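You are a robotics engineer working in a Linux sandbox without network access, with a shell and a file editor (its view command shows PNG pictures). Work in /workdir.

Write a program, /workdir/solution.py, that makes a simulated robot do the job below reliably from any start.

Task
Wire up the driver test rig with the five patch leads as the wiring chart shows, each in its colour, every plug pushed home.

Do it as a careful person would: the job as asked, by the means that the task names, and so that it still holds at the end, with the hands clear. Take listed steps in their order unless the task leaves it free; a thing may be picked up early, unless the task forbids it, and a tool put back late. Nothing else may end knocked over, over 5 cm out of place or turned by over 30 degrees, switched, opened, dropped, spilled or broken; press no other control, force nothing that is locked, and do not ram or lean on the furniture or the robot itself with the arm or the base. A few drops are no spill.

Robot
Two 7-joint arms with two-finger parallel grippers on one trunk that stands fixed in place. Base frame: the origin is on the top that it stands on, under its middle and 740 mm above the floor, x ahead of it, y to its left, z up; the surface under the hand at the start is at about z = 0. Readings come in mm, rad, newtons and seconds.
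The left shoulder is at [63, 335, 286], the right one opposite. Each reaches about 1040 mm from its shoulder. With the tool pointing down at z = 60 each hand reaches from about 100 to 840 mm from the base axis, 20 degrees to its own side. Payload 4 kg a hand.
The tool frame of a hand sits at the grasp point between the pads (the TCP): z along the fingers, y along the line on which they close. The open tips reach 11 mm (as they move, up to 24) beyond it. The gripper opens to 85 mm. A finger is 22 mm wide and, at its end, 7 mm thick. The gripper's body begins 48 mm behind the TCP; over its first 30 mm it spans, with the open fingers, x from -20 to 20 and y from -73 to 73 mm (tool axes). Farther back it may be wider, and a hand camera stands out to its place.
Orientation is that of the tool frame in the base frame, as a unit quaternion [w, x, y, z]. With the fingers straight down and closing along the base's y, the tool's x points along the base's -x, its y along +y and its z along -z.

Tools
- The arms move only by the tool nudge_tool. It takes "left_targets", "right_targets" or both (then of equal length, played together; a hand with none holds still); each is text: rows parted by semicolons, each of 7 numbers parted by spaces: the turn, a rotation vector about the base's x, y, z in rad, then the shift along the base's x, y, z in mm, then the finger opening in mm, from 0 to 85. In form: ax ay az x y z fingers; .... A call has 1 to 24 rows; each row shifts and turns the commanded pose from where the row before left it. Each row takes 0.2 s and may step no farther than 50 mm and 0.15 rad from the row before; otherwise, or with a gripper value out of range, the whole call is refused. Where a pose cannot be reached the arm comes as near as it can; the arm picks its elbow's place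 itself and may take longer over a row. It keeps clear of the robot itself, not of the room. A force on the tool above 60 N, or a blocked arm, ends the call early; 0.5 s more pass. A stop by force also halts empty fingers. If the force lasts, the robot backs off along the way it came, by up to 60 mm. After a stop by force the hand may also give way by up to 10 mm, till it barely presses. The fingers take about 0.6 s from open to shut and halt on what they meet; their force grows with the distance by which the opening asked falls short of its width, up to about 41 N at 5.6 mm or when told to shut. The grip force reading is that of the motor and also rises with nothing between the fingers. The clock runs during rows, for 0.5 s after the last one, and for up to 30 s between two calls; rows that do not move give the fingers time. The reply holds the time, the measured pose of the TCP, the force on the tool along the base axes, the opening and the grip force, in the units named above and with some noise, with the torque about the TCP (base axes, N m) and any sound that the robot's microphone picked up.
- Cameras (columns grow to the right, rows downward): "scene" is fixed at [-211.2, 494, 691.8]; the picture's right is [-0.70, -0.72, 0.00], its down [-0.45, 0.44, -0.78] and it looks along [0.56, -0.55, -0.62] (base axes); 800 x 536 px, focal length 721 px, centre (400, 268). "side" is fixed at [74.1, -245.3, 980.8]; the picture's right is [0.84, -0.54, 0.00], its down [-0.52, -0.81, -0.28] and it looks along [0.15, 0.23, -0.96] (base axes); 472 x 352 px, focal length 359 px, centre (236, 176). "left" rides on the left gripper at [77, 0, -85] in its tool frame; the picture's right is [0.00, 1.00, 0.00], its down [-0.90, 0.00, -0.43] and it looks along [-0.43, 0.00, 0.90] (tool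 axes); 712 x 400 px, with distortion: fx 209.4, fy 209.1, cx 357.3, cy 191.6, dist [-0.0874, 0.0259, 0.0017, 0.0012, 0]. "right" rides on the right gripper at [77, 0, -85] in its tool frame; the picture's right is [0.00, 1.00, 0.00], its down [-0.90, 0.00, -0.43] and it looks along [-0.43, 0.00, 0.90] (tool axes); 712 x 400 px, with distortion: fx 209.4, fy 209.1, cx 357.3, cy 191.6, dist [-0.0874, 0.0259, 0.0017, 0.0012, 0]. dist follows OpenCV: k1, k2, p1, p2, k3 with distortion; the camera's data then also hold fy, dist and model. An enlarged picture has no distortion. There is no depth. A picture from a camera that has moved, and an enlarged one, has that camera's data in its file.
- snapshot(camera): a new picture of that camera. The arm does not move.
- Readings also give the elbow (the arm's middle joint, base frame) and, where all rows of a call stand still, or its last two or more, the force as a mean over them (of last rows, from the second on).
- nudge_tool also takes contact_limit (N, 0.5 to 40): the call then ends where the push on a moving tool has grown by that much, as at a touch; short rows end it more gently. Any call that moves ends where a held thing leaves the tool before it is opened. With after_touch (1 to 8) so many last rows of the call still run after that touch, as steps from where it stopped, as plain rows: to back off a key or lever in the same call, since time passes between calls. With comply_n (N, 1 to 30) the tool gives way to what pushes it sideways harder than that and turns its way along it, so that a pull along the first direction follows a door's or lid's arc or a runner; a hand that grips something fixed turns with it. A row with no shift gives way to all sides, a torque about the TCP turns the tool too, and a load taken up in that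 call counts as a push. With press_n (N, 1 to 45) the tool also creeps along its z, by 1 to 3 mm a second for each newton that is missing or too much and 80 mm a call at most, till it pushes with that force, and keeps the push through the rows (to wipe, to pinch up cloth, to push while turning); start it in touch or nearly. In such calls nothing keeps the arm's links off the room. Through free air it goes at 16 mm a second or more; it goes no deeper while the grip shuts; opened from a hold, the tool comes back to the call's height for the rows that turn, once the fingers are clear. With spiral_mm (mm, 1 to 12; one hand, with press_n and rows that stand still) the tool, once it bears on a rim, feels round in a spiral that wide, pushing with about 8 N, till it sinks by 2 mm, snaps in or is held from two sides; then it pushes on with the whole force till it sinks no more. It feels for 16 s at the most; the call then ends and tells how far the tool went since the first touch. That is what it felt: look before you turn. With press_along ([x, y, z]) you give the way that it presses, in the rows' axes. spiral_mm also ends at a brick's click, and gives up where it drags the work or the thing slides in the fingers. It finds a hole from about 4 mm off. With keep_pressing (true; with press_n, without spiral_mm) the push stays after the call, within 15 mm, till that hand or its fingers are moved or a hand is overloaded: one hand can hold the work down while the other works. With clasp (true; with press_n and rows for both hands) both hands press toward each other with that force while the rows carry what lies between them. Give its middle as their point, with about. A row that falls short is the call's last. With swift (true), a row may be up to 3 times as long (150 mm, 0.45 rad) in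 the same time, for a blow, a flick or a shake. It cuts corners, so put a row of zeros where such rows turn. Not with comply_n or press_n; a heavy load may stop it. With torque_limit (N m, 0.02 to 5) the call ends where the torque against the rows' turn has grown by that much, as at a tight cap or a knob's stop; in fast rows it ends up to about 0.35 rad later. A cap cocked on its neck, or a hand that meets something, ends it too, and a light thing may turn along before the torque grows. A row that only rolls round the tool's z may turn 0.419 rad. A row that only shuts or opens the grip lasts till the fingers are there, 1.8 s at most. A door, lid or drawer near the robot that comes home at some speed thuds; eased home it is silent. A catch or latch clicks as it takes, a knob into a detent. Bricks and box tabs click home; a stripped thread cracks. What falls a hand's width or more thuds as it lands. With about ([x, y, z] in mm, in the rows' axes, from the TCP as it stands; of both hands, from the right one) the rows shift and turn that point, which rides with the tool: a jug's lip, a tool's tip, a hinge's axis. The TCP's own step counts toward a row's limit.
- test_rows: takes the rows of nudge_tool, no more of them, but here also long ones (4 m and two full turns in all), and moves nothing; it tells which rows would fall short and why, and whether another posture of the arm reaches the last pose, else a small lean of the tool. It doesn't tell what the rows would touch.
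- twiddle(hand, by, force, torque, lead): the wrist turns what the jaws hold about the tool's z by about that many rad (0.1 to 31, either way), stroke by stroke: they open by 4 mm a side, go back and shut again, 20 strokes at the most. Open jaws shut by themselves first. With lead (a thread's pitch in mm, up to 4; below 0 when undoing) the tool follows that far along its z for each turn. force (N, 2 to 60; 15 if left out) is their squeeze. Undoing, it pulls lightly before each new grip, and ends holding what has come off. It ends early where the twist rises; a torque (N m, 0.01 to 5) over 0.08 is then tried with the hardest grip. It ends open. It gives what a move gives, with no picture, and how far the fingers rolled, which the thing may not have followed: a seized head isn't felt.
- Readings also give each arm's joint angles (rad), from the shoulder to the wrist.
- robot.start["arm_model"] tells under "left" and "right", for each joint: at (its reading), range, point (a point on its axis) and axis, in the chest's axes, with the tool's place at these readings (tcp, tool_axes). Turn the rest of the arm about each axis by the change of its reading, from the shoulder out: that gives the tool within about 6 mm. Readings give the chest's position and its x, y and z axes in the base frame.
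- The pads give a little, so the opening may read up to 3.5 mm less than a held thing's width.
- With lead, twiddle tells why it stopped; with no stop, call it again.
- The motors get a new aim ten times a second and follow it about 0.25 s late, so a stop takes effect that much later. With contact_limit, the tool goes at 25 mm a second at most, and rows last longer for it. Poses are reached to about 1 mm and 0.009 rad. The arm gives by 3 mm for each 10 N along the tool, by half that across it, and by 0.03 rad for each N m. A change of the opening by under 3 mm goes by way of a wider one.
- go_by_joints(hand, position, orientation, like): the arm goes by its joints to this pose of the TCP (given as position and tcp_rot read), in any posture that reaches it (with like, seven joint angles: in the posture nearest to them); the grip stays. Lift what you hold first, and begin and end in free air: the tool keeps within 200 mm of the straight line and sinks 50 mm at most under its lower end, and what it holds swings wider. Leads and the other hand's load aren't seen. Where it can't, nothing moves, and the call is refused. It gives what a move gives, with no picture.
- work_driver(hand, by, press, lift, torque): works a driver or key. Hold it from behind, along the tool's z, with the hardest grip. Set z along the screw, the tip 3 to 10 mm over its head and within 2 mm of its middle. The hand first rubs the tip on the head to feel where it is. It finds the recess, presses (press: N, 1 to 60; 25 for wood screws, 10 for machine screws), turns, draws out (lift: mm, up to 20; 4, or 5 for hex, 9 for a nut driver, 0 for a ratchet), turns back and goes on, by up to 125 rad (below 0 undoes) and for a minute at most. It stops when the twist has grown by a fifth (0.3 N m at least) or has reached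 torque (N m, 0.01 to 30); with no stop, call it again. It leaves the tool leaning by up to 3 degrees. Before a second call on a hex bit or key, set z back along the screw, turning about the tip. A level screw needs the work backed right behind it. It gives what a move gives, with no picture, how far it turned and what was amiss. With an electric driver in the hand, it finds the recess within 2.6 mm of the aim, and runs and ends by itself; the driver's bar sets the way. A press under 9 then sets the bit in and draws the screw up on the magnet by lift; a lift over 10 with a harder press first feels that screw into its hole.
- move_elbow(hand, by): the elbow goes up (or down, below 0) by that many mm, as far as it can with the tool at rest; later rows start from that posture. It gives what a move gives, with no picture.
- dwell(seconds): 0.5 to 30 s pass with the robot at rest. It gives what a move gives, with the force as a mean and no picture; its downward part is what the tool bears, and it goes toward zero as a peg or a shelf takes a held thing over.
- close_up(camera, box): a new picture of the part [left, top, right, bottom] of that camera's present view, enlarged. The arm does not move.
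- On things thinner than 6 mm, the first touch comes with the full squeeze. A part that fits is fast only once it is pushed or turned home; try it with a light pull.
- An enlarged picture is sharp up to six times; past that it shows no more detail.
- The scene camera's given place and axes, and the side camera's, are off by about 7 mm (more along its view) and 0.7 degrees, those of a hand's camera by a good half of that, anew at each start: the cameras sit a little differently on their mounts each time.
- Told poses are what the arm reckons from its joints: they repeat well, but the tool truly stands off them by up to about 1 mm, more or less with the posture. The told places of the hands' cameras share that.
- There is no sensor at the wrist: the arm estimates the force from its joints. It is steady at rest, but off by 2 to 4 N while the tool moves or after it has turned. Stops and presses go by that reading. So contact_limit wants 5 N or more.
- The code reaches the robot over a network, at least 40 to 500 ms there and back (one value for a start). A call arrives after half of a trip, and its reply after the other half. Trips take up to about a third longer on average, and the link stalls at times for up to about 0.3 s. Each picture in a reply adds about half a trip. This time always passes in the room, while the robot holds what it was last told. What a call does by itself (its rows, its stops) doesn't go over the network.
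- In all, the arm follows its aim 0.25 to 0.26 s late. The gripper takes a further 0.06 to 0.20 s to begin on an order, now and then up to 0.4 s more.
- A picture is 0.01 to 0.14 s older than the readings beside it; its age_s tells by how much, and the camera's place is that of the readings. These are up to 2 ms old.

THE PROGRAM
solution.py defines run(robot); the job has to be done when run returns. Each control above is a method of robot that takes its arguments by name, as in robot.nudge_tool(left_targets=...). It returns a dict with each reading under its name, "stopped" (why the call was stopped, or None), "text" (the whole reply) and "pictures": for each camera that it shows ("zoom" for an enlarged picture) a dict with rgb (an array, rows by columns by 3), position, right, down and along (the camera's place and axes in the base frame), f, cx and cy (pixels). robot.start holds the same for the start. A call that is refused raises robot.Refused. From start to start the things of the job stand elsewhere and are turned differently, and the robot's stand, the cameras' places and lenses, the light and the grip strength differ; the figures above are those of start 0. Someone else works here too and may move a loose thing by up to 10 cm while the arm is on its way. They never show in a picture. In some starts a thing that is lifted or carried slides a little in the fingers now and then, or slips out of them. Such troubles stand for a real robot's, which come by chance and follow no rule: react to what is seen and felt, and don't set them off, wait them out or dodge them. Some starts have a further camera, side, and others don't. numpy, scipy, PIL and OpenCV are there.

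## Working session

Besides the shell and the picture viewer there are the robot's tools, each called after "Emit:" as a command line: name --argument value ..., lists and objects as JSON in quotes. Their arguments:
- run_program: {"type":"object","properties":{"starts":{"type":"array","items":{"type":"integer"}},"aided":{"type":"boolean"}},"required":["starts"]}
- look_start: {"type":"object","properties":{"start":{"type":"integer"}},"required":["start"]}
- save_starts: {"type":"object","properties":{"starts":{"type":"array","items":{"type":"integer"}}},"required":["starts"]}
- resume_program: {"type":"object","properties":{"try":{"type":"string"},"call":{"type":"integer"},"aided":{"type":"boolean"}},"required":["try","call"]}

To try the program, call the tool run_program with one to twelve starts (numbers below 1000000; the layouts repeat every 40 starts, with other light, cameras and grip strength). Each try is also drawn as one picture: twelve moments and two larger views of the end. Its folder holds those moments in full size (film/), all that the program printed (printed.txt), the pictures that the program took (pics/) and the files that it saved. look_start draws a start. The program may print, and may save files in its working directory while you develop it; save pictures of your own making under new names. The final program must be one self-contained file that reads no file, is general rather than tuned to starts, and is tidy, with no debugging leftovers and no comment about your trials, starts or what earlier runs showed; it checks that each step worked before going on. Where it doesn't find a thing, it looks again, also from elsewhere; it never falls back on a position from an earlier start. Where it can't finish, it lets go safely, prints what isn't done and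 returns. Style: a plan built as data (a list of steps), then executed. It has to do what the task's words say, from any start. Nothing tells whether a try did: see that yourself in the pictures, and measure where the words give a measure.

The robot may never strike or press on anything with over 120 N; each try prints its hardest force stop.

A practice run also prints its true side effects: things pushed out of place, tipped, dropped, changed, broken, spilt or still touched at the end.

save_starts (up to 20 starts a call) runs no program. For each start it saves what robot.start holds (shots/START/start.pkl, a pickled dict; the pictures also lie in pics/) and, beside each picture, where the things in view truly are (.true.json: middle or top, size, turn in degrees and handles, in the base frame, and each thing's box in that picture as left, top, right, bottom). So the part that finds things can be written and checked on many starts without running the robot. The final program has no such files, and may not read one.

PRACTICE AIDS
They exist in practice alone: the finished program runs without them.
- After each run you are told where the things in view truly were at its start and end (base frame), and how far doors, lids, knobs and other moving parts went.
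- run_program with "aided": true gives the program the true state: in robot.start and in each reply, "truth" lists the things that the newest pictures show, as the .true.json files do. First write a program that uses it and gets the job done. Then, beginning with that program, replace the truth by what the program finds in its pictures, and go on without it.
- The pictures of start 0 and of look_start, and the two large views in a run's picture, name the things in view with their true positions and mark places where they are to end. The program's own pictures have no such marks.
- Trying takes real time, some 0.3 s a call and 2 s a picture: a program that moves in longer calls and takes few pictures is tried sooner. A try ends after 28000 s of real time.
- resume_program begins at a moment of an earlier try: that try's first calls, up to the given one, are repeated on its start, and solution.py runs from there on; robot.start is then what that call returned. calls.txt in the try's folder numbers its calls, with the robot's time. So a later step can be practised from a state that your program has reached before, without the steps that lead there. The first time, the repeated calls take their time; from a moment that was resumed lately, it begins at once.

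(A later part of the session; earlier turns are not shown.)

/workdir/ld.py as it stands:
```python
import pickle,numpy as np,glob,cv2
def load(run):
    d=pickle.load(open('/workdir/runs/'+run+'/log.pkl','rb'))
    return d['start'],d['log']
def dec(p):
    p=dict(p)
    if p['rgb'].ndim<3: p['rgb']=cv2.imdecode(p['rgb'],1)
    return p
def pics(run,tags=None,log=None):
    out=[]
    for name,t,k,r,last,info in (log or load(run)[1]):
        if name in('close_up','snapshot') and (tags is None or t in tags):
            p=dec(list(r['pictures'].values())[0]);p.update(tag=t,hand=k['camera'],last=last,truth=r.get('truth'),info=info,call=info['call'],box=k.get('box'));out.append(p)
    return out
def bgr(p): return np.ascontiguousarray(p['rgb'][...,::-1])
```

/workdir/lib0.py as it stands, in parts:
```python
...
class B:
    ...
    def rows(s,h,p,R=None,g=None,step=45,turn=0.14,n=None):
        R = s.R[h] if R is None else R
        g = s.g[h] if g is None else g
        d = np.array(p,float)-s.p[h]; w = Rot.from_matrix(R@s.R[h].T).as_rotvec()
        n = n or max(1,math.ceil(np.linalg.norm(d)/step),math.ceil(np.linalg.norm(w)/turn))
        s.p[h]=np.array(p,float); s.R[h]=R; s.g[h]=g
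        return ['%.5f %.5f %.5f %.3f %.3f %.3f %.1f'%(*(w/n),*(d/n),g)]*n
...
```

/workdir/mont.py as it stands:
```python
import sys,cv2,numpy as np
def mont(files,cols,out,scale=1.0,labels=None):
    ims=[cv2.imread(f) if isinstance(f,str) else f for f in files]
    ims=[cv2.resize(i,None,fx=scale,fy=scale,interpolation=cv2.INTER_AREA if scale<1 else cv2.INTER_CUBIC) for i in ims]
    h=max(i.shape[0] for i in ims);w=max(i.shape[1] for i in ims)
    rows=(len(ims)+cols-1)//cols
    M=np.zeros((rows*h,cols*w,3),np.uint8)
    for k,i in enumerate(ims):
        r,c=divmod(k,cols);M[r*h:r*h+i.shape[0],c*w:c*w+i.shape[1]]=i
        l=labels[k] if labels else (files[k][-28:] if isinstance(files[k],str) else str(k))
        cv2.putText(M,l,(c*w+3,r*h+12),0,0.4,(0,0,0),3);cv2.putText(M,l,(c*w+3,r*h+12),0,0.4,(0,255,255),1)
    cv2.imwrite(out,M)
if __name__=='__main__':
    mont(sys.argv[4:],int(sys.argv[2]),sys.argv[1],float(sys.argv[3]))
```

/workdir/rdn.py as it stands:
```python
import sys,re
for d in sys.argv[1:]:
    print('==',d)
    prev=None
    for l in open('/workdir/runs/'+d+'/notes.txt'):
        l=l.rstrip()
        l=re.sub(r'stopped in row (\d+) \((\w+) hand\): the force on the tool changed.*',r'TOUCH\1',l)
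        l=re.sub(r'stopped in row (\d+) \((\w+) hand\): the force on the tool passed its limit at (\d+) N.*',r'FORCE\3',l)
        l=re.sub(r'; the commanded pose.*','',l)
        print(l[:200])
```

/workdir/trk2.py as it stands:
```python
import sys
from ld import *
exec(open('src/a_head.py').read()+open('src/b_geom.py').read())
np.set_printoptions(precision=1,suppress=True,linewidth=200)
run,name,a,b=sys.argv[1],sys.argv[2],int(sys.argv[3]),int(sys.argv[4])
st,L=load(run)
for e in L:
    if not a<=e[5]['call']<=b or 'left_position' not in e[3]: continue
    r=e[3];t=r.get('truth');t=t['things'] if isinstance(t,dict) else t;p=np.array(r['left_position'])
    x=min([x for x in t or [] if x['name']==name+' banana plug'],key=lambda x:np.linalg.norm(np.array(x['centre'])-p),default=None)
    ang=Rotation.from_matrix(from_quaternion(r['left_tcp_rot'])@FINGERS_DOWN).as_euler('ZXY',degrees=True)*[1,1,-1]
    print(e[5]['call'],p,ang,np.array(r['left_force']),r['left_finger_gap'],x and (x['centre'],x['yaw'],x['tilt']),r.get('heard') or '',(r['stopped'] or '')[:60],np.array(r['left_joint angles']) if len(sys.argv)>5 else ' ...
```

Emit:
run_program --starts '[16008,20011,21012,22018,23022,24024,25036,26039,27001,28003,29021,30026]' --aided true

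```text
start 16008: the program ran to its end; ended at 676 s after 275 calls; force stops 0; side effects: none; picture: runs/020_start16008/film.png
truly, at the start (base frame, mm): red patch lead middle [82.0, 107.0, 2.0]; red banana plug middle [99.0, 220.0, 6.0], turned -19.0 degrees; red banana plug middle [139.0, 206.0, 6.0], turned -19.0 degrees; yellow patch lead middle [220.0, -161.0, 2.0]; yellow banana plug middle [145.0, -75.0, 6.0], turned 30.0 degrees; yellow banana plug middle [182.0, -54.0, 6.0], turned 30.0 degrees; black patch lead middle [263.0, -377.0, 2.0]; black banana plug middle [183.0, -295.0, 6.0], turned 34.0 degrees; black banana plug middle [218.0, -272.0, 6.0], turned 34.0 degrees; blue patch lead middle [270.0, -47.0, 2.0]; blue banana plug middle [258.0, 58.0, 6.0], turned -32.0 degrees; blue banana plug middle [294.0, 36.0, 6.0], turned -32.0 degrees; green patch lead middle [255.0, -228.0, 3.0]; green banana plug middle [237.0, -113.0, 6.0], turned -7.0 degrees; green banana plug middle [278.0, -118.0, 6.0], turned -7.0 degrees; wiring chart middle [599.0, -60.0, 133.0], turned -90.0 degrees
truly, at the end (base frame, mm): red patch lead middle [315.0, 172.0, 21.0]; red banana plug middle [372.0, 231.0, 36.0], turned -88.0 degrees; red banana plug middle [372.0, 101.0, 36.0], turned 94.0 degrees; yellow patch lead middle [276.0, 74.0, 16.0]; yellow banana plug middle [372.0, 179.0, 36.0], turned -88.0 degrees; yellow banana plug middle [372.0, -26.0, 36.0], turned -90.0 degrees; black patch lead middle [276.0, -8.0, 15.0]; black banana plug middle [372.0, -75.0, 36.0], turned -90.0 degrees; black banana plug middle [372.0, 49.0, 36.0], turned -89.0 degrees; blue patch lead middle [284.0, -169.0, 17.0]; blue banana plug middle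 [372.0, -253.0, 36.0], turned -90.0 degrees; blue banana plug middle [372.0, -129.0, 36.0], turned 90.0 degrees; green patch lead middle [266.0, -247.0, 17.0]; green banana plug middle [372.0, -178.0, 36.0], turned -90.0 degrees; green banana plug middle [372.0, -305.0, 36.0], turned -90.0 degrees; wiring chart middle [599.0, -60.0, 133.0], turned -90.0 degrees
10 []
All five leads are wired.

start 20011: the program ran to its end; ended at 607 s after 256 calls; force stops 0; side effects: none; picture: runs/020_start20011/film.png
truly, at the start (base frame, mm): red patch lead middle [271.0, 68.0, 5.0]; red banana plug middle [195.0, 159.0, 6.0], turned 32.0 degrees; red banana plug middle [228.0, 167.0, 6.0], turned 35.0 degrees; yellow patch lead middle [323.0, -44.0, 2.0]; yellow banana plug middle [330.0, 61.0, 6.0], turned 2.0 degrees; yellow banana plug middle [372.0, 62.0, 6.0], turned 2.0 degrees; black patch lead middle [304.0, -407.0, 2.0]; black banana plug middle [229.0, -320.0, 6.0], turned 30.0 degrees; black banana plug middle [265.0, -299.0, 6.0], turned 30.0 degrees; blue patch lead middle [259.0, 78.0, 2.0]; blue banana plug middle [302.0, 184.0, 6.0], turned -33.0 degrees; blue banana plug middle [338.0, 161.0, 6.0], turned -32.0 degrees; green patch lead middle [397.0, -176.0, 2.0]; green banana plug middle [338.0, -82.0, 6.0], turned 30.0 degrees; green banana plug middle [374.0, -61.0, 6.0], turned 30.0 degrees; wiring chart middle [649.0, -60.0, 133.0], turned -90.0 degrees
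truly, at the end (base frame, mm): red patch lead middle [317.0, 160.0, 16.0]; red banana plug middle [422.0, 231.0, 36.0], turned -90.0 degrees; red banana plug middle [422.0, 101.0, 36.0], turned -89.0 degrees; yellow patch lead middle [356.0, 92.0, 13.0]; yellow banana plug middle [422.0, -26.0, 36.0], turned -90.0 degrees; yellow banana plug middle [422.0, 179.0, 36.0], turned -89.0 degrees; black patch lead middle [315.0, -14.0, 20.0]; black banana plug middle [422.0, -75.0, 36.0], turned 90.0 degrees; black banana plug middle [422.0, 49.0, 36.0], turned 90.0 degrees; blue patch lead middle [315.0, -190.0, 17.0]; blue banana plug middle [422.0, -129.0, 36.0], turned -90.0 degrees; blue banana plug middle [422.0, -253.0, 36.0], turned -90.0 degrees; green patch lead middle [329.0, -247.0, 17.0]; green banana plug middle [422.0, -305.0, 36.0], turned -90.0 degrees; green banana plug middle [422.0, -178.0, 36.0], turned -91.0 degrees; wiring chart middle [649.0, -60.0, 133.0], turned -90.0 degrees
10 []
All five leads are wired.

start 21012: the program ran to its end; ended at 700 s after 285 calls; force stops 0; side effects: none; picture: runs/020_start21012/film.png
truly, at the start (base frame, mm): red patch lead middle [165.0, 191.0, 2.0]; red banana plug middle [205.0, 299.0, 6.0], turned -31.0 degrees; red banana plug middle [241.0, 277.0, 6.0], turned -31.0 degrees; yellow patch lead middle [245.0, -68.0, 2.0]; yellow banana plug middle [178.0, 24.0, 6.0], turned 25.0 degrees; yellow banana plug middle [216.0, 42.0, 6.0], turned 25.0 degrees; black patch lead middle [345.0, -397.0, 2.0]; black banana plug middle [303.0, -290.0, 6.0], turned 11.0 degrees; black banana plug middle [344.0, -282.0, 6.0], turned 11.0 degrees; blue patch lead middle [337.0,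 135.0, 2.0]; blue banana plug middle [316.0, 248.0, 6.0], turned 0.0 degrees; blue banana plug middle [358.0, 248.0, 6.0], turned 0.0 degrees; green patch lead middle [390.0, -125.0, 2.0]; green banana plug middle [321.0, -36.0, 6.0], turned 32.0 degrees; green banana plug middle [357.0, -14.0, 6.0], turned 32.0 degrees; wiring chart middle [649.0, -10.0, 133.0], turned -90.0 degrees
truly, at the end (base frame, mm): red patch lead middle [317.0, 210.0, 16.0]; red banana plug middle [422.0, 281.0, 36.0], turned -90.0 degrees; red banana plug middle [422.0, 151.0, 36.0], turned -89.0 degrees; yellow patch lead middle [326.0, 125.0, 18.0]; yellow banana plug middle [422.0, 229.0, 36.0], turned -89.0 degrees; yellow banana plug middle [422.0, 24.0, 36.0], turned -90.0 degrees; black patch lead middle [386.0, 50.0, 12.0]; black banana plug middle [423.0, -25.0, 36.0], turned -90.0 degrees; black banana plug middle [422.0, 99.0, 36.0], turned -90.0 degrees; blue patch lead middle [347.0, -119.0, 24.0]; blue banana plug middle [422.0, -203.0, 36.0], turned -89.0 degrees; blue banana plug middle [422.0, -79.0, 36.0], turned -90.0 degrees; green patch lead middle [330.0, -195.0, 15.0]; green banana plug middle [423.0, -255.0, 36.0], turned -90.0 degrees; green banana plug middle [423.0, -128.0, 36.0], turned -89.0 degrees; wiring chart middle [649.0, -10.0, 133.0], turned -90.0 degrees
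10 []
All five leads are wired.

start 22018: the program ran to its end; ended at 1031 s after 394 calls; force stops 1, the hardest at 65 N; side effects: none; picture: runs/020_start22018/film.png
truly, at the start (base frame, mm): red patch lead middle [165.0, 89.0, 2.0]; red banana plug middle [96.0, 180.0, 6.0], turned 27.0 degrees; red banana plug middle [133.0, 199.0, 6.0], turned 27.0 degrees; yellow patch lead middle [270.0, -125.0, 4.0]; yellow banana plug middle [224.0, -18.0, 6.0], turned 14.0 degrees; yellow banana plug middle [264.0, -12.0, 6.0], turned 11.0 degrees; black patch lead middle [358.0, -488.0, 2.0]; black banana plug middle [319.0, -381.0, 6.0], turned 9.0 degrees; black banana plug middle [361.0, -374.0, 6.0], turned 9.0 degrees; blue patch lead middle [314.0, -86.0, 2.0]; blue banana plug middle [338.0, 26.0, 6.0], turned -17.0 degrees; blue banana plug middle [375.0, 11.0, 6.0], turned -22.0 degrees; green patch lead middle [335.0, -308.0, 2.0]; green banana plug middle [322.0, -205.0, 6.0], turned -1.0 degrees; green banana plug middle [364.0, -206.0, 6.0], turned -1.0 degrees; wiring chart middle [649.0, -110.0, 133.0], turned -90.0 degrees
truly, at the end (base frame, mm): red patch lead middle [338.0, 110.0, 29.0]; red banana plug middle [422.0, 181.0, 36.0], turned -90.0 degrees; red banana plug middle [422.0, 51.0, 36.0], turned 90.0 degrees; yellow patch lead middle [347.0, 29.0, 23.0]; yellow banana plug middle [423.0, -76.0, 36.0], turned -89.0 degrees; yellow banana plug middle [422.0, 129.0, 36.0], turned -90.0 degrees; black patch lead middle [316.0, -67.0, 17.0]; black banana plug middle [422.0, -1.0, 36.0], turned -90.0 degrees; black banana plug middle [423.0, -125.0, 36.0], turned -90.0 degrees; blue patch lead middle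 [339.0, -249.0, 23.0]; blue banana plug middle [423.0, -303.0, 36.0], turned 91.0 degrees; blue banana plug middle [423.0, -179.0, 36.0], turned 90.0 degrees; green patch lead middle [398.0, -259.0, 17.0]; green banana plug middle [423.0, -355.0, 36.0], turned -89.0 degrees; green banana plug middle [423.0, -228.0, 36.0], turned -90.0 degrees; wiring chart middle [649.0, -110.0, 133.0], turned -90.0 degrees
The blue lead: the arm was stopped on its way.
The blue lead: the plug is not where it was seen.
The blue lead: the cable is not where it was seen.
10 ['pop,', 'thud']
All five leads are wired.

start 23022: the program ran to its end; ended at 870 s after 348 calls; force stops 0; side effects: none; picture: runs/020_start23022/film.png
truly, at the start (base frame, mm): red patch lead middle [144.0, 161.0, 2.0]; red banana plug middle [122.0, 273.0, 6.0], turned 0.0 degrees; red banana plug middle [164.0, 273.0, 6.0], turned 0.0 degrees; yellow patch lead middle [182.0, -10.0, 2.0]; yellow banana plug middle [193.0, 99.0, 6.0], turned -20.0 degrees; yellow banana plug middle [212.0, 100.0, 6.0], turned -6.0 degrees; black patch lead middle [211.0, -257.0, 2.0]; black banana plug middle [233.0, -145.0, 6.0], turned -22.0 degrees; black banana plug middle [272.0, -160.0, 6.0], turned -22.0 degrees; blue patch lead middle [306.0, 85.0, 2.0]; blue banana plug middle [281.0, 197.0, 6.0], turned 2.0 degrees; blue banana plug middle [323.0, 198.0, 6.0], turned 2.0 degrees; green patch lead middle [361.0, -126.0, 2.0]; green banana plug middle [348.0, -12.0, 6.0], turned -4.0 degrees; green banana plug middle [390.0, -15.0, 6.0], turned -4.0 degrees; wiring chart middle [642.0, 22.0, 133.0], turned -91.0 degrees
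truly, at the end (base frame, mm): red patch lead middle [335.0, 269.0, 31.0]; red banana plug middle [422.0, 331.0, 36.0], turned -91.0 degrees; red banana plug middle [422.0, 201.0, 36.0], turned -90.0 degrees; yellow patch lead middle [336.0, 162.0, 16.0]; yellow banana plug middle [422.0, 279.0, 36.0], turned -92.0 degrees; yellow banana plug middle [422.0, 74.0, 36.0], turned -89.0 degrees; black patch lead middle [339.0, 103.0, 19.0]; black banana plug middle [422.0, 25.0, 36.0], turned -88.0 degrees; black banana plug middle [422.0, 149.0, 36.0], turned -91.0 degrees; blue patch lead middle [327.0, -94.0, 17.0]; blue banana plug middle [422.0, -153.0, 36.0], turned -90.0 degrees; blue banana plug middle [422.0, -29.0, 36.0], turned -90.0 degrees; green patch lead middle [385.0, -125.0, 14.0]; green banana plug middle [422.0, -205.0, 36.0], turned -90.0 degrees; green banana plug middle [422.0, -78.0, 36.0], turned -88.0 degrees; wiring chart middle [642.0, 22.0, 133.0], turned -91.0 degrees
The yellow lead: the arm was stopped on its way.
10 []
All five leads are wired.

start 24024: the program ran to its end; ended at 589 s after 232 calls; force stops 0; side effects: none; picture: runs/020_start24024/film.png
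truly, at the start (base frame, mm): red patch lead middle [385.0, 206.0, 2.0]; red banana plug middle [331.0, 307.0, 6.0], turned 18.0 degrees; red banana plug middle [371.0, 319.0, 6.0], turned 18.0 degrees; yellow patch lead middle [226.0, -94.0, 2.0]; yellow banana plug middle [154.0, -21.0, 6.0], turned 33.0 degrees; yellow banana plug middle [189.0, 1.0, 6.0], turned 33.0 degrees; black patch lead middle [215.0, -271.0, 2.0]; black banana plug middle [228.0, -157.0, 6.0], turned -17.0 degrees; black banana plug middle [268.0, -170.0, 6.0], turned -17.0 degrees; blue patch lead middle [294.0, 80.0, 2.0]; blue banana plug middle [295.0, 195.0, 6.0], turned -11.0 degrees; blue banana plug middle [336.0, 187.0, 6.0], turned -11.0 degrees; green patch lead middle [267.0, -188.0, 3.0]; green banana plug middle [306.0, -80.0, 6.0], turned -30.0 degrees; green banana plug middle [342.0, -101.0, 6.0], turned -30.0 degrees; wiring chart middle [649.0, -10.0, 133.0], turned -90.0 degrees
truly, at the end (base frame, mm): red patch lead middle [338.0, 234.0, 30.0]; red banana plug middle [422.0, 151.0, 36.0], turned -90.0 degrees; red banana plug middle [422.0, 281.0, 36.0], turned -89.0 degrees; yellow patch lead middle [332.0, 126.0, 13.0]; yellow banana plug middle [422.0, 229.0, 36.0], turned -88.0 degrees; yellow banana plug middle [422.0, 24.0, 36.0], turned -89.0 degrees; black patch lead middle [361.0, 78.0, 19.0]; black banana plug middle [422.0, -25.0, 36.0], turned -90.0 degrees; black banana plug middle [422.0, 99.0, 36.0], turned -90.0 degrees; blue patch lead middle [315.0, -140.0, 18.0]; blue banana plug middle [423.0, -79.0, 36.0], turned -90.0 degrees; blue banana plug middle [423.0, -203.0, 36.0], turned -90.0 degrees; green patch lead middle [315.0, -194.0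, 18.0]; green banana plug middle [423.0, -128.0, 36.0], turned -89.0 degrees; green banana plug middle [423.0, -255.0, 36.0], turned -89.0 degrees; wiring chart middle [649.0, -10.0, 133.0], turned -90.0 degrees
10 []
All five leads are wired.

start 25036: the program ran to its end; ended at 977 s after 461 calls; force stops 0; side effects: none; picture: runs/020_start25036/film.png
truly, at the start (base frame, mm): red patch lead middle [224.0, 151.0, 2.0]; red banana plug middle [162.0, 233.0, 6.0], turned 15.0 degrees; red banana plug middle [202.0, 244.0, 6.0], turned 15.0 degrees; yellow patch lead middle [344.0, -12.0, 4.0]; yellow banana plug middle [331.0, 103.0, 6.0], turned -7.0 degrees; yellow banana plug middle [376.0, 97.0, 6.0], turned -1.0 degrees; black patch lead middle [252.0, -273.0, 2.0]; black banana plug middle [229.0, -161.0, 6.0], turned 1.0 degrees; black banana plug middle [271.0, -160.0, 6.0], turned 1.0 degrees; blue patch lead middle [327.0, 9.0, 3.0]; blue banana plug middle [250.0, 93.0, 6.0], turned 29.0 degrees; blue banana plug middle [285.0, 117.0, 6.0], turned 34.0 degrees; green patch lead middle [389.0, -242.0, 2.0]; green banana plug middle [332.0, -143.0, 6.0], turned 19.0 degrees; green banana plug middle [372.0, -129.0, 6.0], turned 19.0 degrees; wiring chart middle [649.0, -10.0, 133.0], turned -90.0 degrees
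truly, at the end (base frame, mm): red patch lead middle [347.0, 220.0, 26.0]; red banana plug middle [422.0, 151.0, 36.0], turned 90.0 degrees; red banana plug middle [422.0, 281.0, 36.0], turned 91.0 degrees; yellow patch lead middle [326.0, 124.0, 18.0]; yellow banana plug middle [422.0, 24.0, 36.0], turned 90.0 degrees; yellow banana plug middle [422.0, 229.0, 36.0], turned 90.0 degrees; black patch lead middle [331.0, 42.0, 18.0]; black banana plug middle [422.0, -25.0, 36.0], turned -90.0 degrees; black banana plug middle [422.0, 99.0, 36.0], turned -91.0 degrees; blue patch lead middle [328.0, -108.0, 28.0]; blue banana plug middle [422.0, -203.0, 36.0], turned -90.0 degrees; blue banana plug middle [422.0, -79.0, 36.0], turned 89.0 degrees; green patch lead middle [325.0, -189.0, 21.0]; green banana plug middle [422.0, -255.0, 36.0], turned -90.0 degrees; green banana plug middle [422.0, -128.0, 36.0], turned 90.0 degrees; wiring chart middle [649.0, -10.0, 133.0], turned -90.0 degrees
The black lead: the plug is not where it was seen.
The black lead: the plug is not where it was seen.
The black lead: the arm was stopped on its way.
The black lead: the arm was stopped on its way.
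The red lead: the arm was stopped on its way.
10 []
All five leads are wired.

start 26039: the program ran to its end; ended at 735 s after 267 calls; force stops 0; side effects: none; picture: runs/020_start26039/film.png
truly, at the start (base frame, mm): red patch lead middle [241.0, 224.0, 2.0]; red banana plug middle [262.0, 337.0, 6.0], turned -21.0 degrees; red banana plug middle [301.0, 322.0, 6.0], turned -21.0 degrees; yellow patch lead middle [272.0, -108.0, 2.0]; yellow banana plug middle [204.0, -16.0, 6.0], turned 26.0 degrees; yellow banana plug middle [241.0, 2.0, 6.0], turned 26.0 degrees; black patch lead middle [308.0, -402.0, 3.0]; black banana plug middle [285.0, -289.0, 6.0], turned 1.0 degrees; black banana plug middle [328.0, -289.0, 6.0], turned -1.0 degrees; blue patch lead middle [316.0, 70.0, 2.0]; blue banana plug middle [308.0, 184.0, 6.0], turned -6.0 degrees; blue banana plug middle [350.0, 179.0, 6.0], turned -6.0 degrees; green patch lead middle [345.0, -261.0, 2.0]; green banana plug middle [344.0, -147.0, 6.0], turned -10.0 degrees; green banana plug middle [386.0, -154.0, 6.0], turned -10.0 degrees; wiring chart middle [649.0, -10.0, 133.0], turned -90.0 degrees
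truly, at the end (base frame, mm): red patch lead middle [336.0, 213.0, 19.0]; red banana plug middle [422.0, 151.0, 36.0], turned 91.0 degrees; red banana plug middle [422.0, 281.0, 36.0], turned 92.0 degrees; yellow patch lead middle [340.0, 139.0, 26.0]; yellow banana plug middle [422.0, 24.0, 36.0], turned -90.0 degrees; yellow banana plug middle [422.0, 229.0, 36.0], turned 90.0 degrees; black patch lead middle [325.0, 38.0, 17.0]; black banana plug middle [423.0, -25.0, 36.0], turned -90.0 degrees; black banana plug middle [422.0, 99.0, 36.0], turned -89.0 degrees; blue patch lead middle [316.0, -141.0, 17.0]; blue banana plug middle [423.0, -79.0, 36.0], turned -90.0 degrees; blue banana plug middle [423.0, -203.0, 36.0], turned -90.0 degrees; green patch lead middle [328.0, -194.0, 16.0]; green banana plug middle [423.0, -255.0, 36.0], turned -90.0 degrees; green banana plug middle [423.0, -128.0, 36.0], turned -90.0 degrees; wiring chart middle [649.0, -10.0, 133.0], turned -90.0 degrees
The red lead: the arm was stopped on its way.
10 ['thud']
All five leads are wired.

start 27001: the program ran to its end; ended at 668 s after 241 calls; force stops 0; side effects: none; picture: runs/020_start27001/film.png
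truly, at the start (base frame, mm): red patch lead middle [146.0, -4.0, 2.0]; red banana plug middle [133.0, 110.0, 6.0], turned -4.0 degrees; red banana plug middle [175.0, 107.0, 6.0], turned -4.0 degrees; yellow patch lead middle [176.0, -127.0, 3.0]; yellow banana plug middle [159.0, -14.0, 6.0], turned -9.0 degrees; yellow banana plug middle [204.0, -15.0, 6.0], turned -3.0 degrees; black patch lead middle [283.0, -485.0, 2.0]; black banana plug middle [332.0, -381.0, 6.0], turned -36.0 degrees; black banana plug middle [366.0, -406.0, 6.0], turned -36.0 degrees; blue patch lead middle [342.0, -43.0, 2.0]; blue banana plug middle [320.0, 41.0, 6.0], turned 18.0 degrees; blue banana plug middle [360.0, 54.0, 6.0], turned 18.0 degrees; green patch lead middle [303.0, -207.0, 2.0]; green banana plug middle [338.0, -98.0, 6.0], turned -29.0 degrees; green banana plug middle [374.0, -117.0, 6.0], turned -28.0 degrees; wiring chart middle [649.0, -110.0, 133.0], turned -90.0 degrees
truly, at the end (base frame, mm): red patch lead middle [327.0, 113.0, 18.0]; red banana plug middle [422.0, 51.0, 36.0], turned -89.0 degrees; red banana plug middle [422.0, 181.0, 36.0], turned -88.0 degrees; yellow patch lead middle [326.0, 24.0, 17.0]; yellow banana plug middle [422.0, 129.0, 36.0], turned -90.0 degrees; yellow banana plug middle [422.0, -76.0, 36.0], turned -90.0 degrees; black patch lead middle [327.0, -65.0, 17.0]; black banana plug middle [423.0, -125.0, 36.0], turned -90.0 degrees; black banana plug middle [422.0, -1.0, 36.0], turned -89.0 degrees; blue patch lead middle [359.0, -214.0, 29.0]; blue banana plug middle [423.0, -303.0, 36.0], turned -89.0 degrees; blue banana plug middle [423.0, -179.0, 36.0], turned 90.0 degrees; green patch lead middle [314.0, -291.0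, 40.0]; green banana plug middle [423.0, -228.0, 36.0], turned -90.0 degrees; green banana plug middle [423.0, -355.0, 36.0], turned -90.0 degrees; wiring chart middle [649.0, -110.0, 133.0], turned -90.0 degrees
10 []
All five leads are wired.

start 28003: the program ran to its end; ended at 635 s after 258 calls; force stops 0; side effects: none; picture: runs/020_start28003/film.png
truly, at the start (base frame, mm): red patch lead middle [284.0, 242.0, 2.0]; red banana plug middle [199.0, 319.0, 6.0], turned 37.0 degrees; red banana plug middle [233.0, 344.0, 6.0], turned 37.0 degrees; yellow patch lead middle [132.0, -152.0, 2.0]; yellow banana plug middle [140.0, -37.0, 6.0], turned -14.0 degrees; yellow banana plug middle [180.0, -48.0, 6.0], turned -14.0 degrees; black patch lead middle [280.0, -319.0, 2.0]; black banana plug middle [213.0, -226.0, 6.0], turned 25.0 degrees; black banana plug middle [251.0, -208.0, 6.0], turned 25.0 degrees; blue patch lead middle [328.0, 119.0, 2.0]; blue banana plug middle [355.0, 230.0, 6.0], turned -22.0 degrees; blue banana plug middle [382.0, 219.0, 6.0], turned -19.0 degrees; green patch lead middle [383.0, -114.0, 2.0]; green banana plug middle [324.0, -16.0, 6.0], turned 21.0 degrees; green banana plug middle [363.0, -1.0, 6.0], turned 21.0 degrees; wiring chart middle [649.0, -10.0, 133.0], turned -90.0 degrees
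truly, at the end (base frame, mm): red patch lead middle [321.0, 221.0, 29.0]; red banana plug middle [422.0, 281.0, 36.0], turned -91.0 degrees; red banana plug middle [422.0, 151.0, 36.0], turned -90.0 degrees; yellow patch lead middle [324.0, 125.0, 22.0]; yellow banana plug middle [422.0, 229.0, 36.0], turned -89.0 degrees; yellow banana plug middle [422.0, 24.0, 36.0], turned -89.0 degrees; black patch lead middle [316.0, 33.0, 15.0]; black banana plug middle [422.0, 99.0, 36.0], turned -89.0 degrees; black banana plug middle [423.0, -25.0, 36.0], turned -90.0 degrees; blue patch lead middle [328.0, -144.0, 17.0]; blue banana plug middle [423.0, -203.0, 36.0], turned -90.0 degrees; blue banana plug middle [423.0, -79.0, 36.0], turned -89.0 degrees; green patch lead middle [387.0, -172.0, 14.0]; green banana plug middle [423.0, -255.0, 36.0], turned -90.0 degrees; green banana plug middle [423.0, -128.0, 36.0], turned -90.0 degrees; wiring chart middle [649.0, -10.0, 133.0], turned -90.0 degrees
10 []
All five leads are wired.

start 29021: the program ran to its end; ended at 588 s after 233 calls; force stops 0; side effects: none; picture: runs/020_start29021/film.png
truly, at the start (base frame, mm): red patch lead middle [266.0, 230.0, 2.0]; red banana plug middle [226.0, 337.0, 6.0], turned 10.0 degrees; red banana plug middle [267.0, 345.0, 6.0], turned 10.0 degrees; yellow patch lead middle [258.0, -10.0, 2.0]; yellow banana plug middle [205.0, 90.0, 6.0], turned 22.0 degrees; yellow banana plug middle [244.0, 105.0, 6.0], turned 22.0 degrees; black patch lead middle [238.0, -379.0, 2.0]; black banana plug middle [270.0, -270.0, 6.0], turned -27.0 degrees; black banana plug middle [308.0, -289.0, 6.0], turned -27.0 degrees; blue patch lead middle [354.0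, 122.0, 2.0]; blue banana plug middle [314.0, 229.0, 6.0], turned 10.0 degrees; blue banana plug middle [355.0, 236.0, 6.0], turned 10.0 degrees; green patch lead middle [335.0, -149.0, 2.0]; green banana plug middle [308.0, -38.0, 6.0], turned 3.0 degrees; green banana plug middle [350.0, -36.0, 6.0], turned 3.0 degrees; wiring chart middle [649.0, -10.0, 133.0], turned -90.0 degrees
truly, at the end (base frame, mm): red patch lead middle [317.0, 212.0, 15.0]; red banana plug middle [422.0, 281.0, 36.0], turned -89.0 degrees; red banana plug middle [422.0, 151.0, 36.0], turned -90.0 degrees; yellow patch lead middle [345.0, 140.0, 24.0]; yellow banana plug middle [422.0, 24.0, 36.0], turned -90.0 degrees; yellow banana plug middle [422.0, 229.0, 36.0], turned 90.0 degrees; black patch lead middle [327.0, 33.0, 16.0]; black banana plug middle [422.0, -25.0, 36.0], turned -90.0 degrees; black banana plug middle [422.0, 99.0, 36.0], turned -88.0 degrees; blue patch lead middle [315.0, -142.0, 18.0]; blue banana plug middle [422.0, -79.0, 36.0], turned -89.0 degrees; blue banana plug middle [423.0, -203.0, 36.0], turned -90.0 degrees; green patch lead middle [316.0, -193.0, 16.0]; green banana plug middle [422.0, -128.0, 36.0], turned -88.0 degrees; green banana plug middle [423.0, -255.0, 36.0], turned -90.0 degrees; wiring chart middle [649.0, -10.0, 133.0], turned -90.0 degrees
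10 []
All five leads are wired.

start 30026: the program ran to its end; ended at 592 s after 243 calls; force stops 0; side effects: none; picture: runs/020_start30026/film.png
truly, at the start (base frame, mm): red patch lead middle [150.0, 253.0, 2.0]; red banana plug middle [194.0, 359.0, 6.0], turned -33.0 degrees; red banana plug middle [229.0, 336.0, 6.0], turned -33.0 degrees; yellow patch lead middle [193.0, -69.0, 2.0]; yellow banana plug middle [153.0, 38.0, 6.0], turned 10.0 degrees; yellow banana plug middle [194.0, 45.0, 6.0], turned 10.0 degrees; black patch lead middle [249.0, -363.0, 2.0]; black banana plug middle [245.0, -249.0, 6.0], turned -9.0 degrees; black banana plug middle [287.0, -255.0, 6.0], turned -9.0 degrees; blue patch lead middle [306.0, 191.0, 2.0]; blue banana plug middle [340.0, 300.0, 6.0], turned -28.0 degrees; blue banana plug middle [378.0, 281.0, 6.0], turned -28.0 degrees; green patch lead middle [347.0, -176.0, 2.0]; green banana plug middle [335.0, -62.0, 6.0], turned -5.0 degrees; green banana plug middle [377.0, -65.0, 6.0], turned -5.0 degrees; wiring chart middle [649.0, -10.0, 133.0], turned -90.0 degrees
truly, at the end (base frame, mm): red patch lead middle [317.0, 208.0, 16.0]; red banana plug middle [422.0, 281.0, 36.0], turned -90.0 degrees; red banana plug middle [422.0, 151.0, 36.0], turned -90.0 degrees; yellow patch lead middle [325.0, 125.0, 18.0]; yellow banana plug middle [422.0, 229.0, 36.0], turned -88.0 degrees; yellow banana plug middle [422.0, 24.0, 36.0], turned -89.0 degrees; black patch lead middle [316.0, 35.0, 16.0]; black banana plug middle [422.0, 99.0, 36.0], turned -89.0 degrees; black banana plug middle [422.0, -25.0, 36.0], turned -90.0 degrees; blue patch lead middle [326.0, -137.0, 20.0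]; blue banana plug middle [423.0, -203.0, 36.0], turned -89.0 degrees; blue banana plug middle [423.0, -79.0, 36.0], turned 89.0 degrees; green patch lead middle [327.0, -191.0, 18.0]; green banana plug middle [423.0, -255.0, 36.0], turned -90.0 degrees; green banana plug middle [423.0, -128.0, 36.0], turned -90.0 degrees; wiring chart middle [649.0, -10.0, 133.0], turned -90.0 degrees
10 []
All five leads are wired.
```

```bash
cd /workdir; for r in 22018 23022 25036 26039; do python3 rdn.py 020_start$r | cut -c1-150 | grep -B3 -A2 "stopped\|TROUBLE" | grep -v "DOUBT\|^--" | head -48; echo ======; done; grep -h -A3 ANEW runs/020*/notes.txt | cut -c1-100 | grep "ANEW\|push"
```

```text
106 t247 grasp (plug blue [375.1 11.1] 68.2 1.45) cost 0.09 firm True
109 t253 grip [370.8 0.2 27.1 68.2 12. 0. ] 24 gap 11.2
109 t253 landing 8 [0.01 [ 234.7 -166.9]]
110 t260 stopped TOUCH8
110 t260 holding the arm was stopped on its way 11.2 [337.2 -38.8 155.9 53.3 10.8 -0. ]
111 t262 put down [313.3 -51.2 29.1 68.2 12. 0. ]
112 t269 stopped TOUCH7
113 t270 TROUBLE the arm was stopped on its way
118 t279 stopped FORCE65
118 t279 overview the arm was stopped on its way
121 t284 choose blue [[[321.1 -42.6] 75.7 1.11]] 3.82
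123 t289 TROUBLE the plug is not where it was seen
127 t295 choose blue [[[321. -41.8] 75.7 1.05]] 6.06
135 t332 put down [ 335.2 -166.1 27.8 245. 3. 0. ]
145 t366 choose blue [[[291.5 -53.5] 105.7 1.44] [[ 413.6 -150.5] -47.3 1.28]] 0.68
147 t372 TROUBLE the cable is not where it was seen
151 t376 choose blue [[[291.6 -53.9] 105.7 1.44] [[ 413.4 -150.6] -46.7 1.30]] 0.67
280 t800 choose red [[[247.7 125. ] 92.7 1.39]] 3.71
282 t806 grasp (plug red [247.4 124.3] 92.7 1.50) cost 2.66 firm True
284 t811 descent stopped [ 0.2 -0.5 1.9]
286 t814 grip [247.7 117.7 25.8 92.7 3. 0. ] 20 gap 11.5
287 t818 put down [294.9 132.1 27.8 62.7 3. 0. ]
======
137 t338 push 15 depth 15.0 [-21. 2.8 6.1] None False gap 11.2
145 t349 choose yellow [[[213.7 100.1] 84.5 1.41] [[194.5 99. ] 70.0 1.38]] 2.64
147 t354 grasp (plug yellow [193.1 101.2] 70.0 1.50) cost 1.79 firm True
149 t359 descent stopped [-1.5 -0.8 3.3]
151 t362 grip [188.7 89.4 25.8 70. 3. 0. ] 17 gap 11.2
151 t362 landing None [0.00 [316.6 183.8]]
152 t382 put down [196.1 42.9 27.8 70. 3. 0. ]
153 t401 stopped TOUCH19
153 t401 holding the arm was stopped on its way 11.2 [196.5 42.8 29.4 70. 3. 0. ]
154 t403 put down [196.1 42.9 27.8 70. 3. 0. ]
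156 t412 TROUBLE the arm was stopped on its way
164 t424 choose yellow [[[216.2 59.6] 65.5 1.45] [[270.2 145.5] 43.9 1.41]] 0.37
======
155 t379 push 15 depth 16.5 [-16.7 1.8 5.2] None False gap 11.2
166 t391 choose black [[[ 264.4 -139. ] -63.9 1.29]] 3.06
168 t396 TROUBLE the plug is not where it was seen
172 t401 FEEL 5
188 t425 choose black [[[ 264.1 -139.1] -64.5 1.29]] 5.01
190 t430 TROUBLE the plug is not where it was seen
199 t443 grasp (plug black [ 263.9 -141.4] -62.7 0.87) cost 4.95 firm True
202 t448 grip [ 258.5 -131. 27.1 -62.7 12. 0. ] 32 gap 11.5
203 t453 put down [ 211.4 -126.8 29.1 -2.7 12. 0. ]
204 t454 stopped TOUCH4
204 t454 holding the arm was stopped on its way 11.5 [ 255.1 -127.1 96.3 -49.1 12.7 0.1]
205 t456 put down [ 211.4 -126.8 29.1 -2.7 12. 0. ]
206 t458 stopped TOUCH3
207 t461 TROUBLE the arm was stopped on its way
214 t470 FEEL 5
231 t496 choose black [[[ 254.9 -145.6] -55.7 1.06]] 7.10
233 t501 grasp (plug black [ 256.5 -148.2] -55.7 0.96) cost 0.96 firm True
236 t507 grip [ 249.4 -137.8 25.8 -55.7 3. 0. ] 32 gap 11.2
238 t516 stopped TOUCH4
238 t516 holding the arm was stopped on its way 11.2 [287.5 -59.4 96.6 -35.9 4.1 -0.8]
239 t517 put down [294.9 -47.6 27.8 34.3 3. 0. ]
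240 t520 stopped TOUCH8
241 t523 TROUBLE the arm was stopped on its way
248 t532 FEEL 5
288 t613 grip [165.7 221. 27.7 104.9 22. 0. ] 24 gap 11.2
288 t613 landing None [0.96 [315.8 -27. ]]
289 t636 put down [233.4 124.5 29.7 74.9 22. 0. ]
290 t654 stopped TOUCH19
290 t654 holding the arm was stopped on its way 11.2 [232.7 124.2 31.9 74.9 21.9 0.1]
291 t656 put down [233.4 124.5 29.7 74.9 22. 0. ]
293 t665 TROUBLE the arm was stopped on its way
300 t675 choose red [[[237.8 132.9] 96.7 1.46] [[295.4 -22.5] -5.50 1.45]] 0.68
======
150 t376 grasp (plug red [301.3 321.8] 68.8 1.47) cost 0.00 firm True
153 t383 grip [300.7 311.6 28. 68.8 3. 8. ] 20 gap 11.3
153 t383 landing 2 [0.63 [175.3 72.2]]
154 t392 stopped stopped in row 10 (left hand): the held thing left the tool
154 t392 holding the arm was stopped on its way 0.00 [289.4 220.3 206. 44.3 -1.5 5.2]
155 t394 TROUBLE the arm was stopped on its way
160 t401 choose red [[[248.6 338.8] 67.6 1.31] [[246.6 284.8] 27.3 1.23]] 3.30
163 t412 grasp (plug red [246.1 333.1] 67.3 1.45) cost 0.02 firm False
======
198 t477 ANEW 3 out 3.83 tilt 12.0 gap 11.2 [1.2 1.4 0.2]
199 t479 push 15 depth 18.2 [-14.2 3.4 6.2] snap False gap 11.2
200 t480 push 15 depth 18.3 [-20.3 2.9 6.5] None False gap 11.2
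180 t454 ANEW 2 out 4.97 tilt 12.0 gap 11.2 [0.8 0.7 0.1]
181 t456 push 15 depth 16.2 [-18.5 -2.8 5.6] snap False gap 11.2
182 t457 push 15 depth 16.2 [-22.4 -2.7 6.6] None False gap 11.2
```

```bash
cd /workdir; python3 trk2.py 020_start22018 blue 108 120; python3 trk2.py 020_start25036 black 200 208; python3 trk2.py 020_start25036 black 236 244; python3 - <<'EOF'
from ld import *
from mont import mont
ims=[];lab=[]
for run,cs in (('020_start22018',(106,120,121)),('020_start25036',(199,233))):
    P=pics(run)
    for c in cs:
        p=min(P,key=lambda p:abs(p['call']-c));ims.append(bgr(p));lab.append(run+':%d'%p['call'])
mont(ims,3,'tmp/a.png',0.9,lab)
EOF
cat > solution.py <<'EOF'
import numpy as np, cv2
def run(robot):
    def go(rows,**k):
        r=robot.nudge_tool(left_targets="; ".join("0 0 0 %g %g %g %g"%x for x in rows),**k)
        print(rows[0],len(rows),r['left_position'],r['left_force'],r['left_finger_gap'],(r['stopped'] or '')[:50],r.get('heard'))
        return r
    n=[0]
    def shot():
        p=robot.close_up(camera="left",box=[200,110,514,400])['pictures']['zoom']['rgb']
        q=robot.close_up(camera="scene",box=[250,150,600,400])['pictures']['zoom']['rgb']
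        cv2.imwrite('h%d.png'%n[0],p[...,::-1]);cv2.imwrite('s%d.png'%n[0],q[...,::-1]);n[0]+=1
    shot()
    r=go([(0,0,20,85)]*8,contact_limit=8)
    shot()
EOF
```

```text
108 [371.2   0.4  27. ] [68.4  0.  12. ] [-1.1  0.7  0.2] 23.5 ([375.0, 11.0, 6.0], -22.0, 90)   
109 [371.2   0.4  27. ] [68.4  0.  12. ] [0.  0.5 0.4] 11.2 ([375.0, 11.0, 6.0], -22.0, 90)   
110 [337.2 -38.8 155.9] [53.3 -0.  10.8] [ 3.   0.4 -6.7] 11.2 ([344.0, -30.0, 134.0], -40.0, 89)  stopped in row 8 (left hand): the force on the tool changed  
111 [336.7 -38.7 155.9] [52.6 -0.3 10.4] [ 3.2  1.  -7.5] 11.2 ([343.0, -30.0, 134.0], -41.0, 88)   
112 [312.8 -52.3  38. ] [68.1  0.1 11.6] [0.3 0.  1.5] 11.2 ([317.0, -42.0, 17.0], -23.0, 90)  stopped in row 7 (left hand): the force on the tool changed  
113 [313.3 -52.8  38.1] [68.   0.1 11.6] [0.2 0.3 1.9] 11.2 ([317.0, -43.0, 17.0], -23.0, 90)  stopped in row 1 (left hand): the force on the tool changed  
114 [312.8 -52.   38.1] [68.   0.1 11.6] [ 0.3 -0.2 -0.3] 24.1 ([318.0, -42.0, 17.0], 15.0, 98)   
115 [311.  -55.9  56.8] [68.1  0.  11.7] [-0.5  0.4  0.6] 24.1 ([318.0, -42.0, 17.0], 15.0, 98)   
116 [310.3 -64.6 115.5] [68.1 -0.2 12. ] [ 5.   3.5 -2.8] 23.5 ([318.0, -42.0, 17.0], 15.0, 98)   
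117 [324.4 -60.5 111.7] [68.7 -1.9 12.9] [ 19.    1.8 -12.3] 82.0 ([318.0, -42.0, 17.0], 15.0, 98)   
118 [329.8 -58.8 161.8] [66.4 -4.2 13.3] [-1.7 -0.5  2.3] 84.8 ([318.0, -42.0, 17.0], 15.0, 98) pop, thud stopped in row 4 (left hand): the force on the tool passed i 
119 [274.7 -88.  300.3] [-0.2 -0.  -4. ] [-0.3 -0.2 -0.7] 75.9 ([318.0, -42.0, 17.0], 15.0, 98)   
200 [ 255.8 -126.4   49.8] [-62.7   0.   12. ] [-1.4  1.5 -0.8] 32.5 ([261.0, -140.0, 6.0], -153.0, 90)   
201 [ 258.8 -131.8   27. ] [-62.7   0.   12. ] [-0.5 -0.8  1.2] 32.5 ([258.0, -141.0, 6.0], -153.0, 90)   
202 [ 258.8 -132.8   29.8] [-62.8   0.1  12.2] [ 0.  -0.7  5.5] 11.5 ([262.0, -140.0, 6.0], -158.0, 88)   
203 [ 257.7 -126.    96. ] [-62.6   0.2  12.2] [ 1.  -3.9 -2.3] 11.5 ([261.0, -133.0, 72.0], -160.0, 87)   
204 [ 255.1 -127.1   96.3] [-49.1   0.1  12.7] [ 4.7 -3.1 -2.3] 11.5 ([260.0, -134.0, 73.0], -146.0, 87)  stopped in row 4 (left hand): the force on the tool changed  
205 [ 255.1 -127.5   96.1] [-49.1   0.1  12.7] [ 3.3 -2.6 -1.8] 11.5 ([260.0, -134.0, 72.0], -146.0, 87)   
206 [ 253.  -129.4   95.8] [-36.1  -0.2  12.7] [ 8.5 -3.3 -3.5] 11.5 ([259.0, -135.0, 72.0], -133.0, 88)  stopped in row 3 (left hand): the force on the tool changed  
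207 [ 252.3 -128.2   34.2] [-35.5  -0.3  12.5] [ 6.7 -1.4  0.7] 11.5 ([258.0, -133.0, 10.0], -133.0, 87)   
208 [ 253.7 -128.7   35.1] [-35.5  -0.3  12.6] [-0.3  0.1 -0.3] 24.1 ([254.0, -145.0, 6.0], -147.0, 90)   
236 [ 248.9 -137.9   26.1] [-55.4   0.1   3.3] [0.8 0.2 0.3] 11.2 ([254.0, -145.0, 6.0], -146.0, 90)   
237 [ 248.9 -135.8   95.9] [-55.4   0.1   3.3] [ 1.8 -0.7 -2.6] 11.2 ([254.0, -143.0, 76.0], -145.0, 90)   
238 [287.5 -59.4  96.6] [-35.9  -0.8   4.1] [ 3.8 -6.7 -1.2] 11.2 ([295.0, -65.0, 76.0], -124.0, 91)  stopped in row 4 (left hand): the force on the tool changed  
239 [287.5 -59.4  96.7] [-35.9  -0.8   4.1] [ 3.9 -6.6 -1.3] 11.2 ([295.0, -65.0, 76.0], -124.0, 91)   
240 [295.8 -63.8  97.8] [ 2.9 -2.3  3.6] [ 3.7 -6.1 -2.1] 11.2 ([305.0, -64.0, 77.0], -86.0, 91)  stopped in row 8 (left hand): the force on the tool changed  
241 [296.1 -63.3  34.2] [ 2.8 -2.4  3.8] [ 1.6 -4.1  3.4] 11.2 ([305.0, -64.0, 14.0], -85.0, 91)   
242 [296.6 -64.9  35.6] [ 2.4 -2.4  4. ] [-0.3 -0.2  0. ] 24.1 ([306.0, -71.0, 15.0], -71.0, 102)   
243 [292.6 -59.5  51.8] [ 2.9 -1.9  3.8] [-1.  -0.4 -0.5] 24.1 ([282.0, -118.0, 6.0], -134.0, 91)   
244 [288.7 -58.2 111.1] [ 3.  -1.7  3.4] [ 0.  -0.5 -0.1] 24.1 ([278.0, -123.0, 6.0], -143.0, 90)   
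```

View /workdir/tmp/a.png

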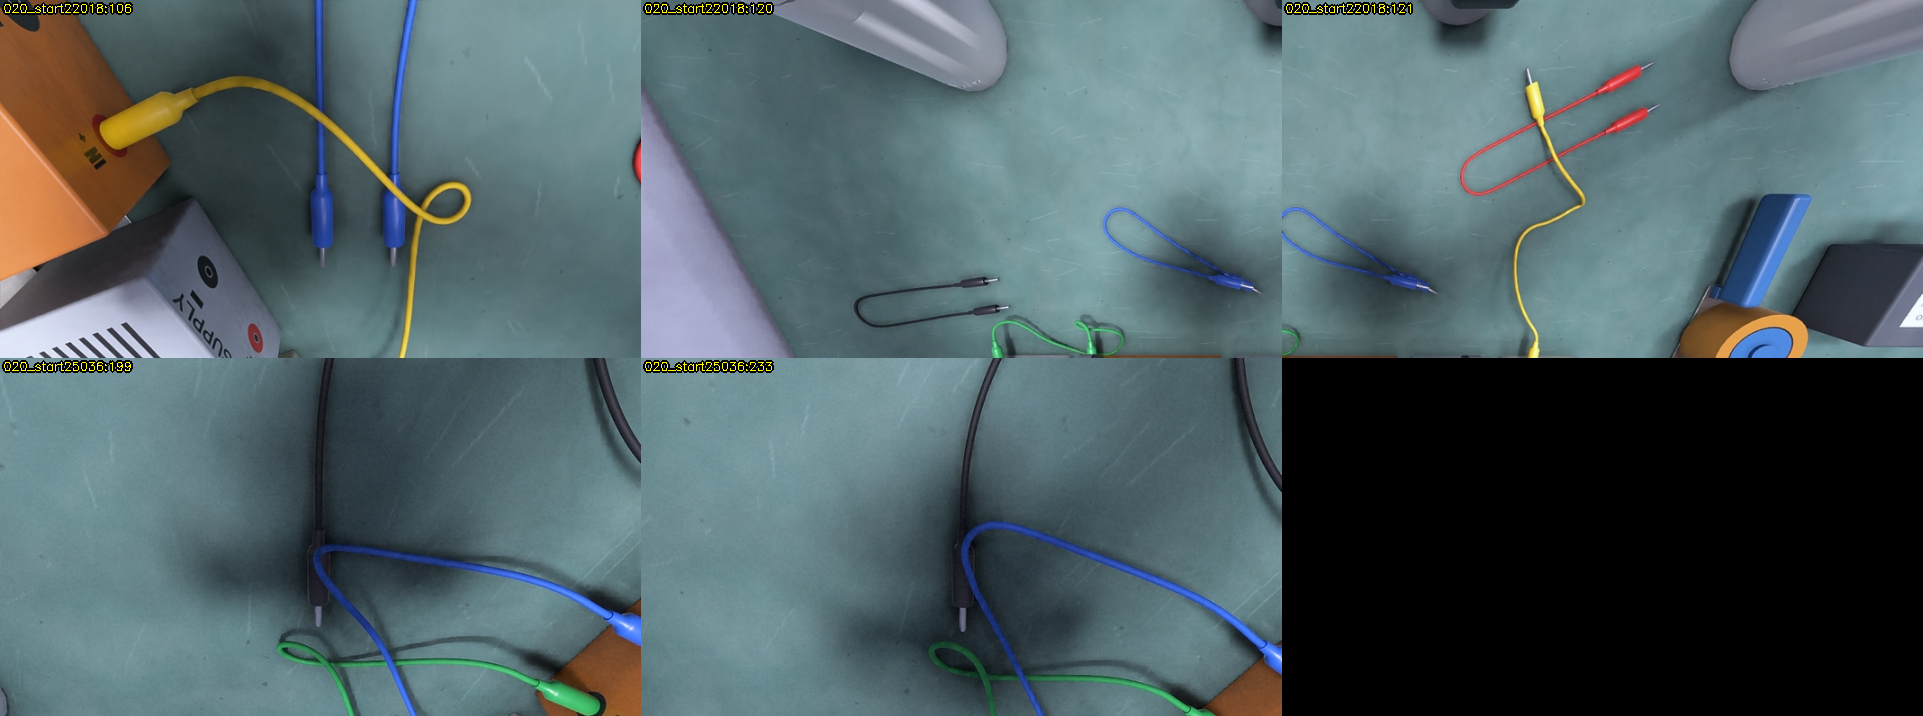

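Emit:
resume_program --try "020_start22018" --call 117 --aided true

```text
start 22018: the program ran to its end; ended at 281 s after 5 calls; force stops 0; side effects: rig yellow lead is still touched; picture: runs/021_start22018/film.png
truly, at the start (base frame, mm): red patch lead middle [165.0, 89.0, 2.0]; red banana plug middle [96.0, 180.0, 6.0], turned 27.0 degrees; red banana plug middle [133.0, 199.0, 6.0], turned 27.0 degrees; yellow patch lead middle [270.0, -125.0, 4.0]; yellow banana plug middle [224.0, -18.0, 6.0], turned 14.0 degrees; yellow banana plug middle [264.0, -12.0, 6.0], turned 11.0 degrees; black patch lead middle [358.0, -488.0, 2.0]; black banana plug middle [319.0, -381.0, 6.0], turned 9.0 degrees; black banana plug middle [361.0, -374.0, 6.0], turned 9.0 degrees; blue patch lead middle [314.0, -86.0, 2.0]; blue banana plug middle [338.0, 26.0, 6.0], turned -17.0 degrees; blue banana plug middle [375.0, 11.0, 6.0], turned -22.0 degrees; green patch lead middle [335.0, -308.0, 2.0]; green banana plug middle [322.0, -205.0, 6.0], turned -1.0 degrees; green banana plug middle [364.0, -206.0, 6.0], turned -1.0 degrees; wiring chart middle [649.0, -110.0, 133.0], turned -90.0 degrees
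truly, at the end (base frame, mm): red patch lead middle [165.0, 89.0, 2.0]; red banana plug middle [96.0, 180.0, 6.0], turned 27.0 degrees; red banana plug middle [133.0, 199.0, 6.0], turned 27.0 degrees; yellow patch lead middle [339.0, 3.0, 73.0]; yellow banana plug middle [421.0, -75.0, 38.0], turned -109.0 degrees; yellow banana plug middle [422.0, 128.0, 36.0], turned -90.0 degrees; black patch lead middle [358.0, -488.0, 2.0]; black banana plug middle [321.0, -380.0, 6.0], turned 8.0 degrees; black banana plug middle [361.0, -374.0, 6.0], turned 9.0 degrees; blue patch lead middle [275.0, -134.0, 3.0]; blue banana plug middle [323.0, -24.0, 6.0], turned -28.0 degrees; blue banana plug middle [318.0, -42.0, 17.0], turned 15.0 degrees; green patch lead middle [398.0, -259.0, 17.0]; green banana plug middle [423.0, -355.0, 36.0], turned -90.0 degrees; green banana plug middle [423.0, -228.0, 36.0], turned -89.0 degrees; wiring chart middle [649.0, -110.0, 133.0], turned -90.0 degrees
(0, 0, 20, 85) 8 [331.2, -59.0, 116.9] [11.3, -1.7, -7.1] 83.7 stopped in row 1 (left hand): the force on the too None
```

```bash
cd /workdir; d=runs/021_start22018; python3 mont.py tmp/a.png 2 1.0 $d/h0.png $d/h1.png $d/s0.png $d/s1.png
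```

```text
(no output)
```

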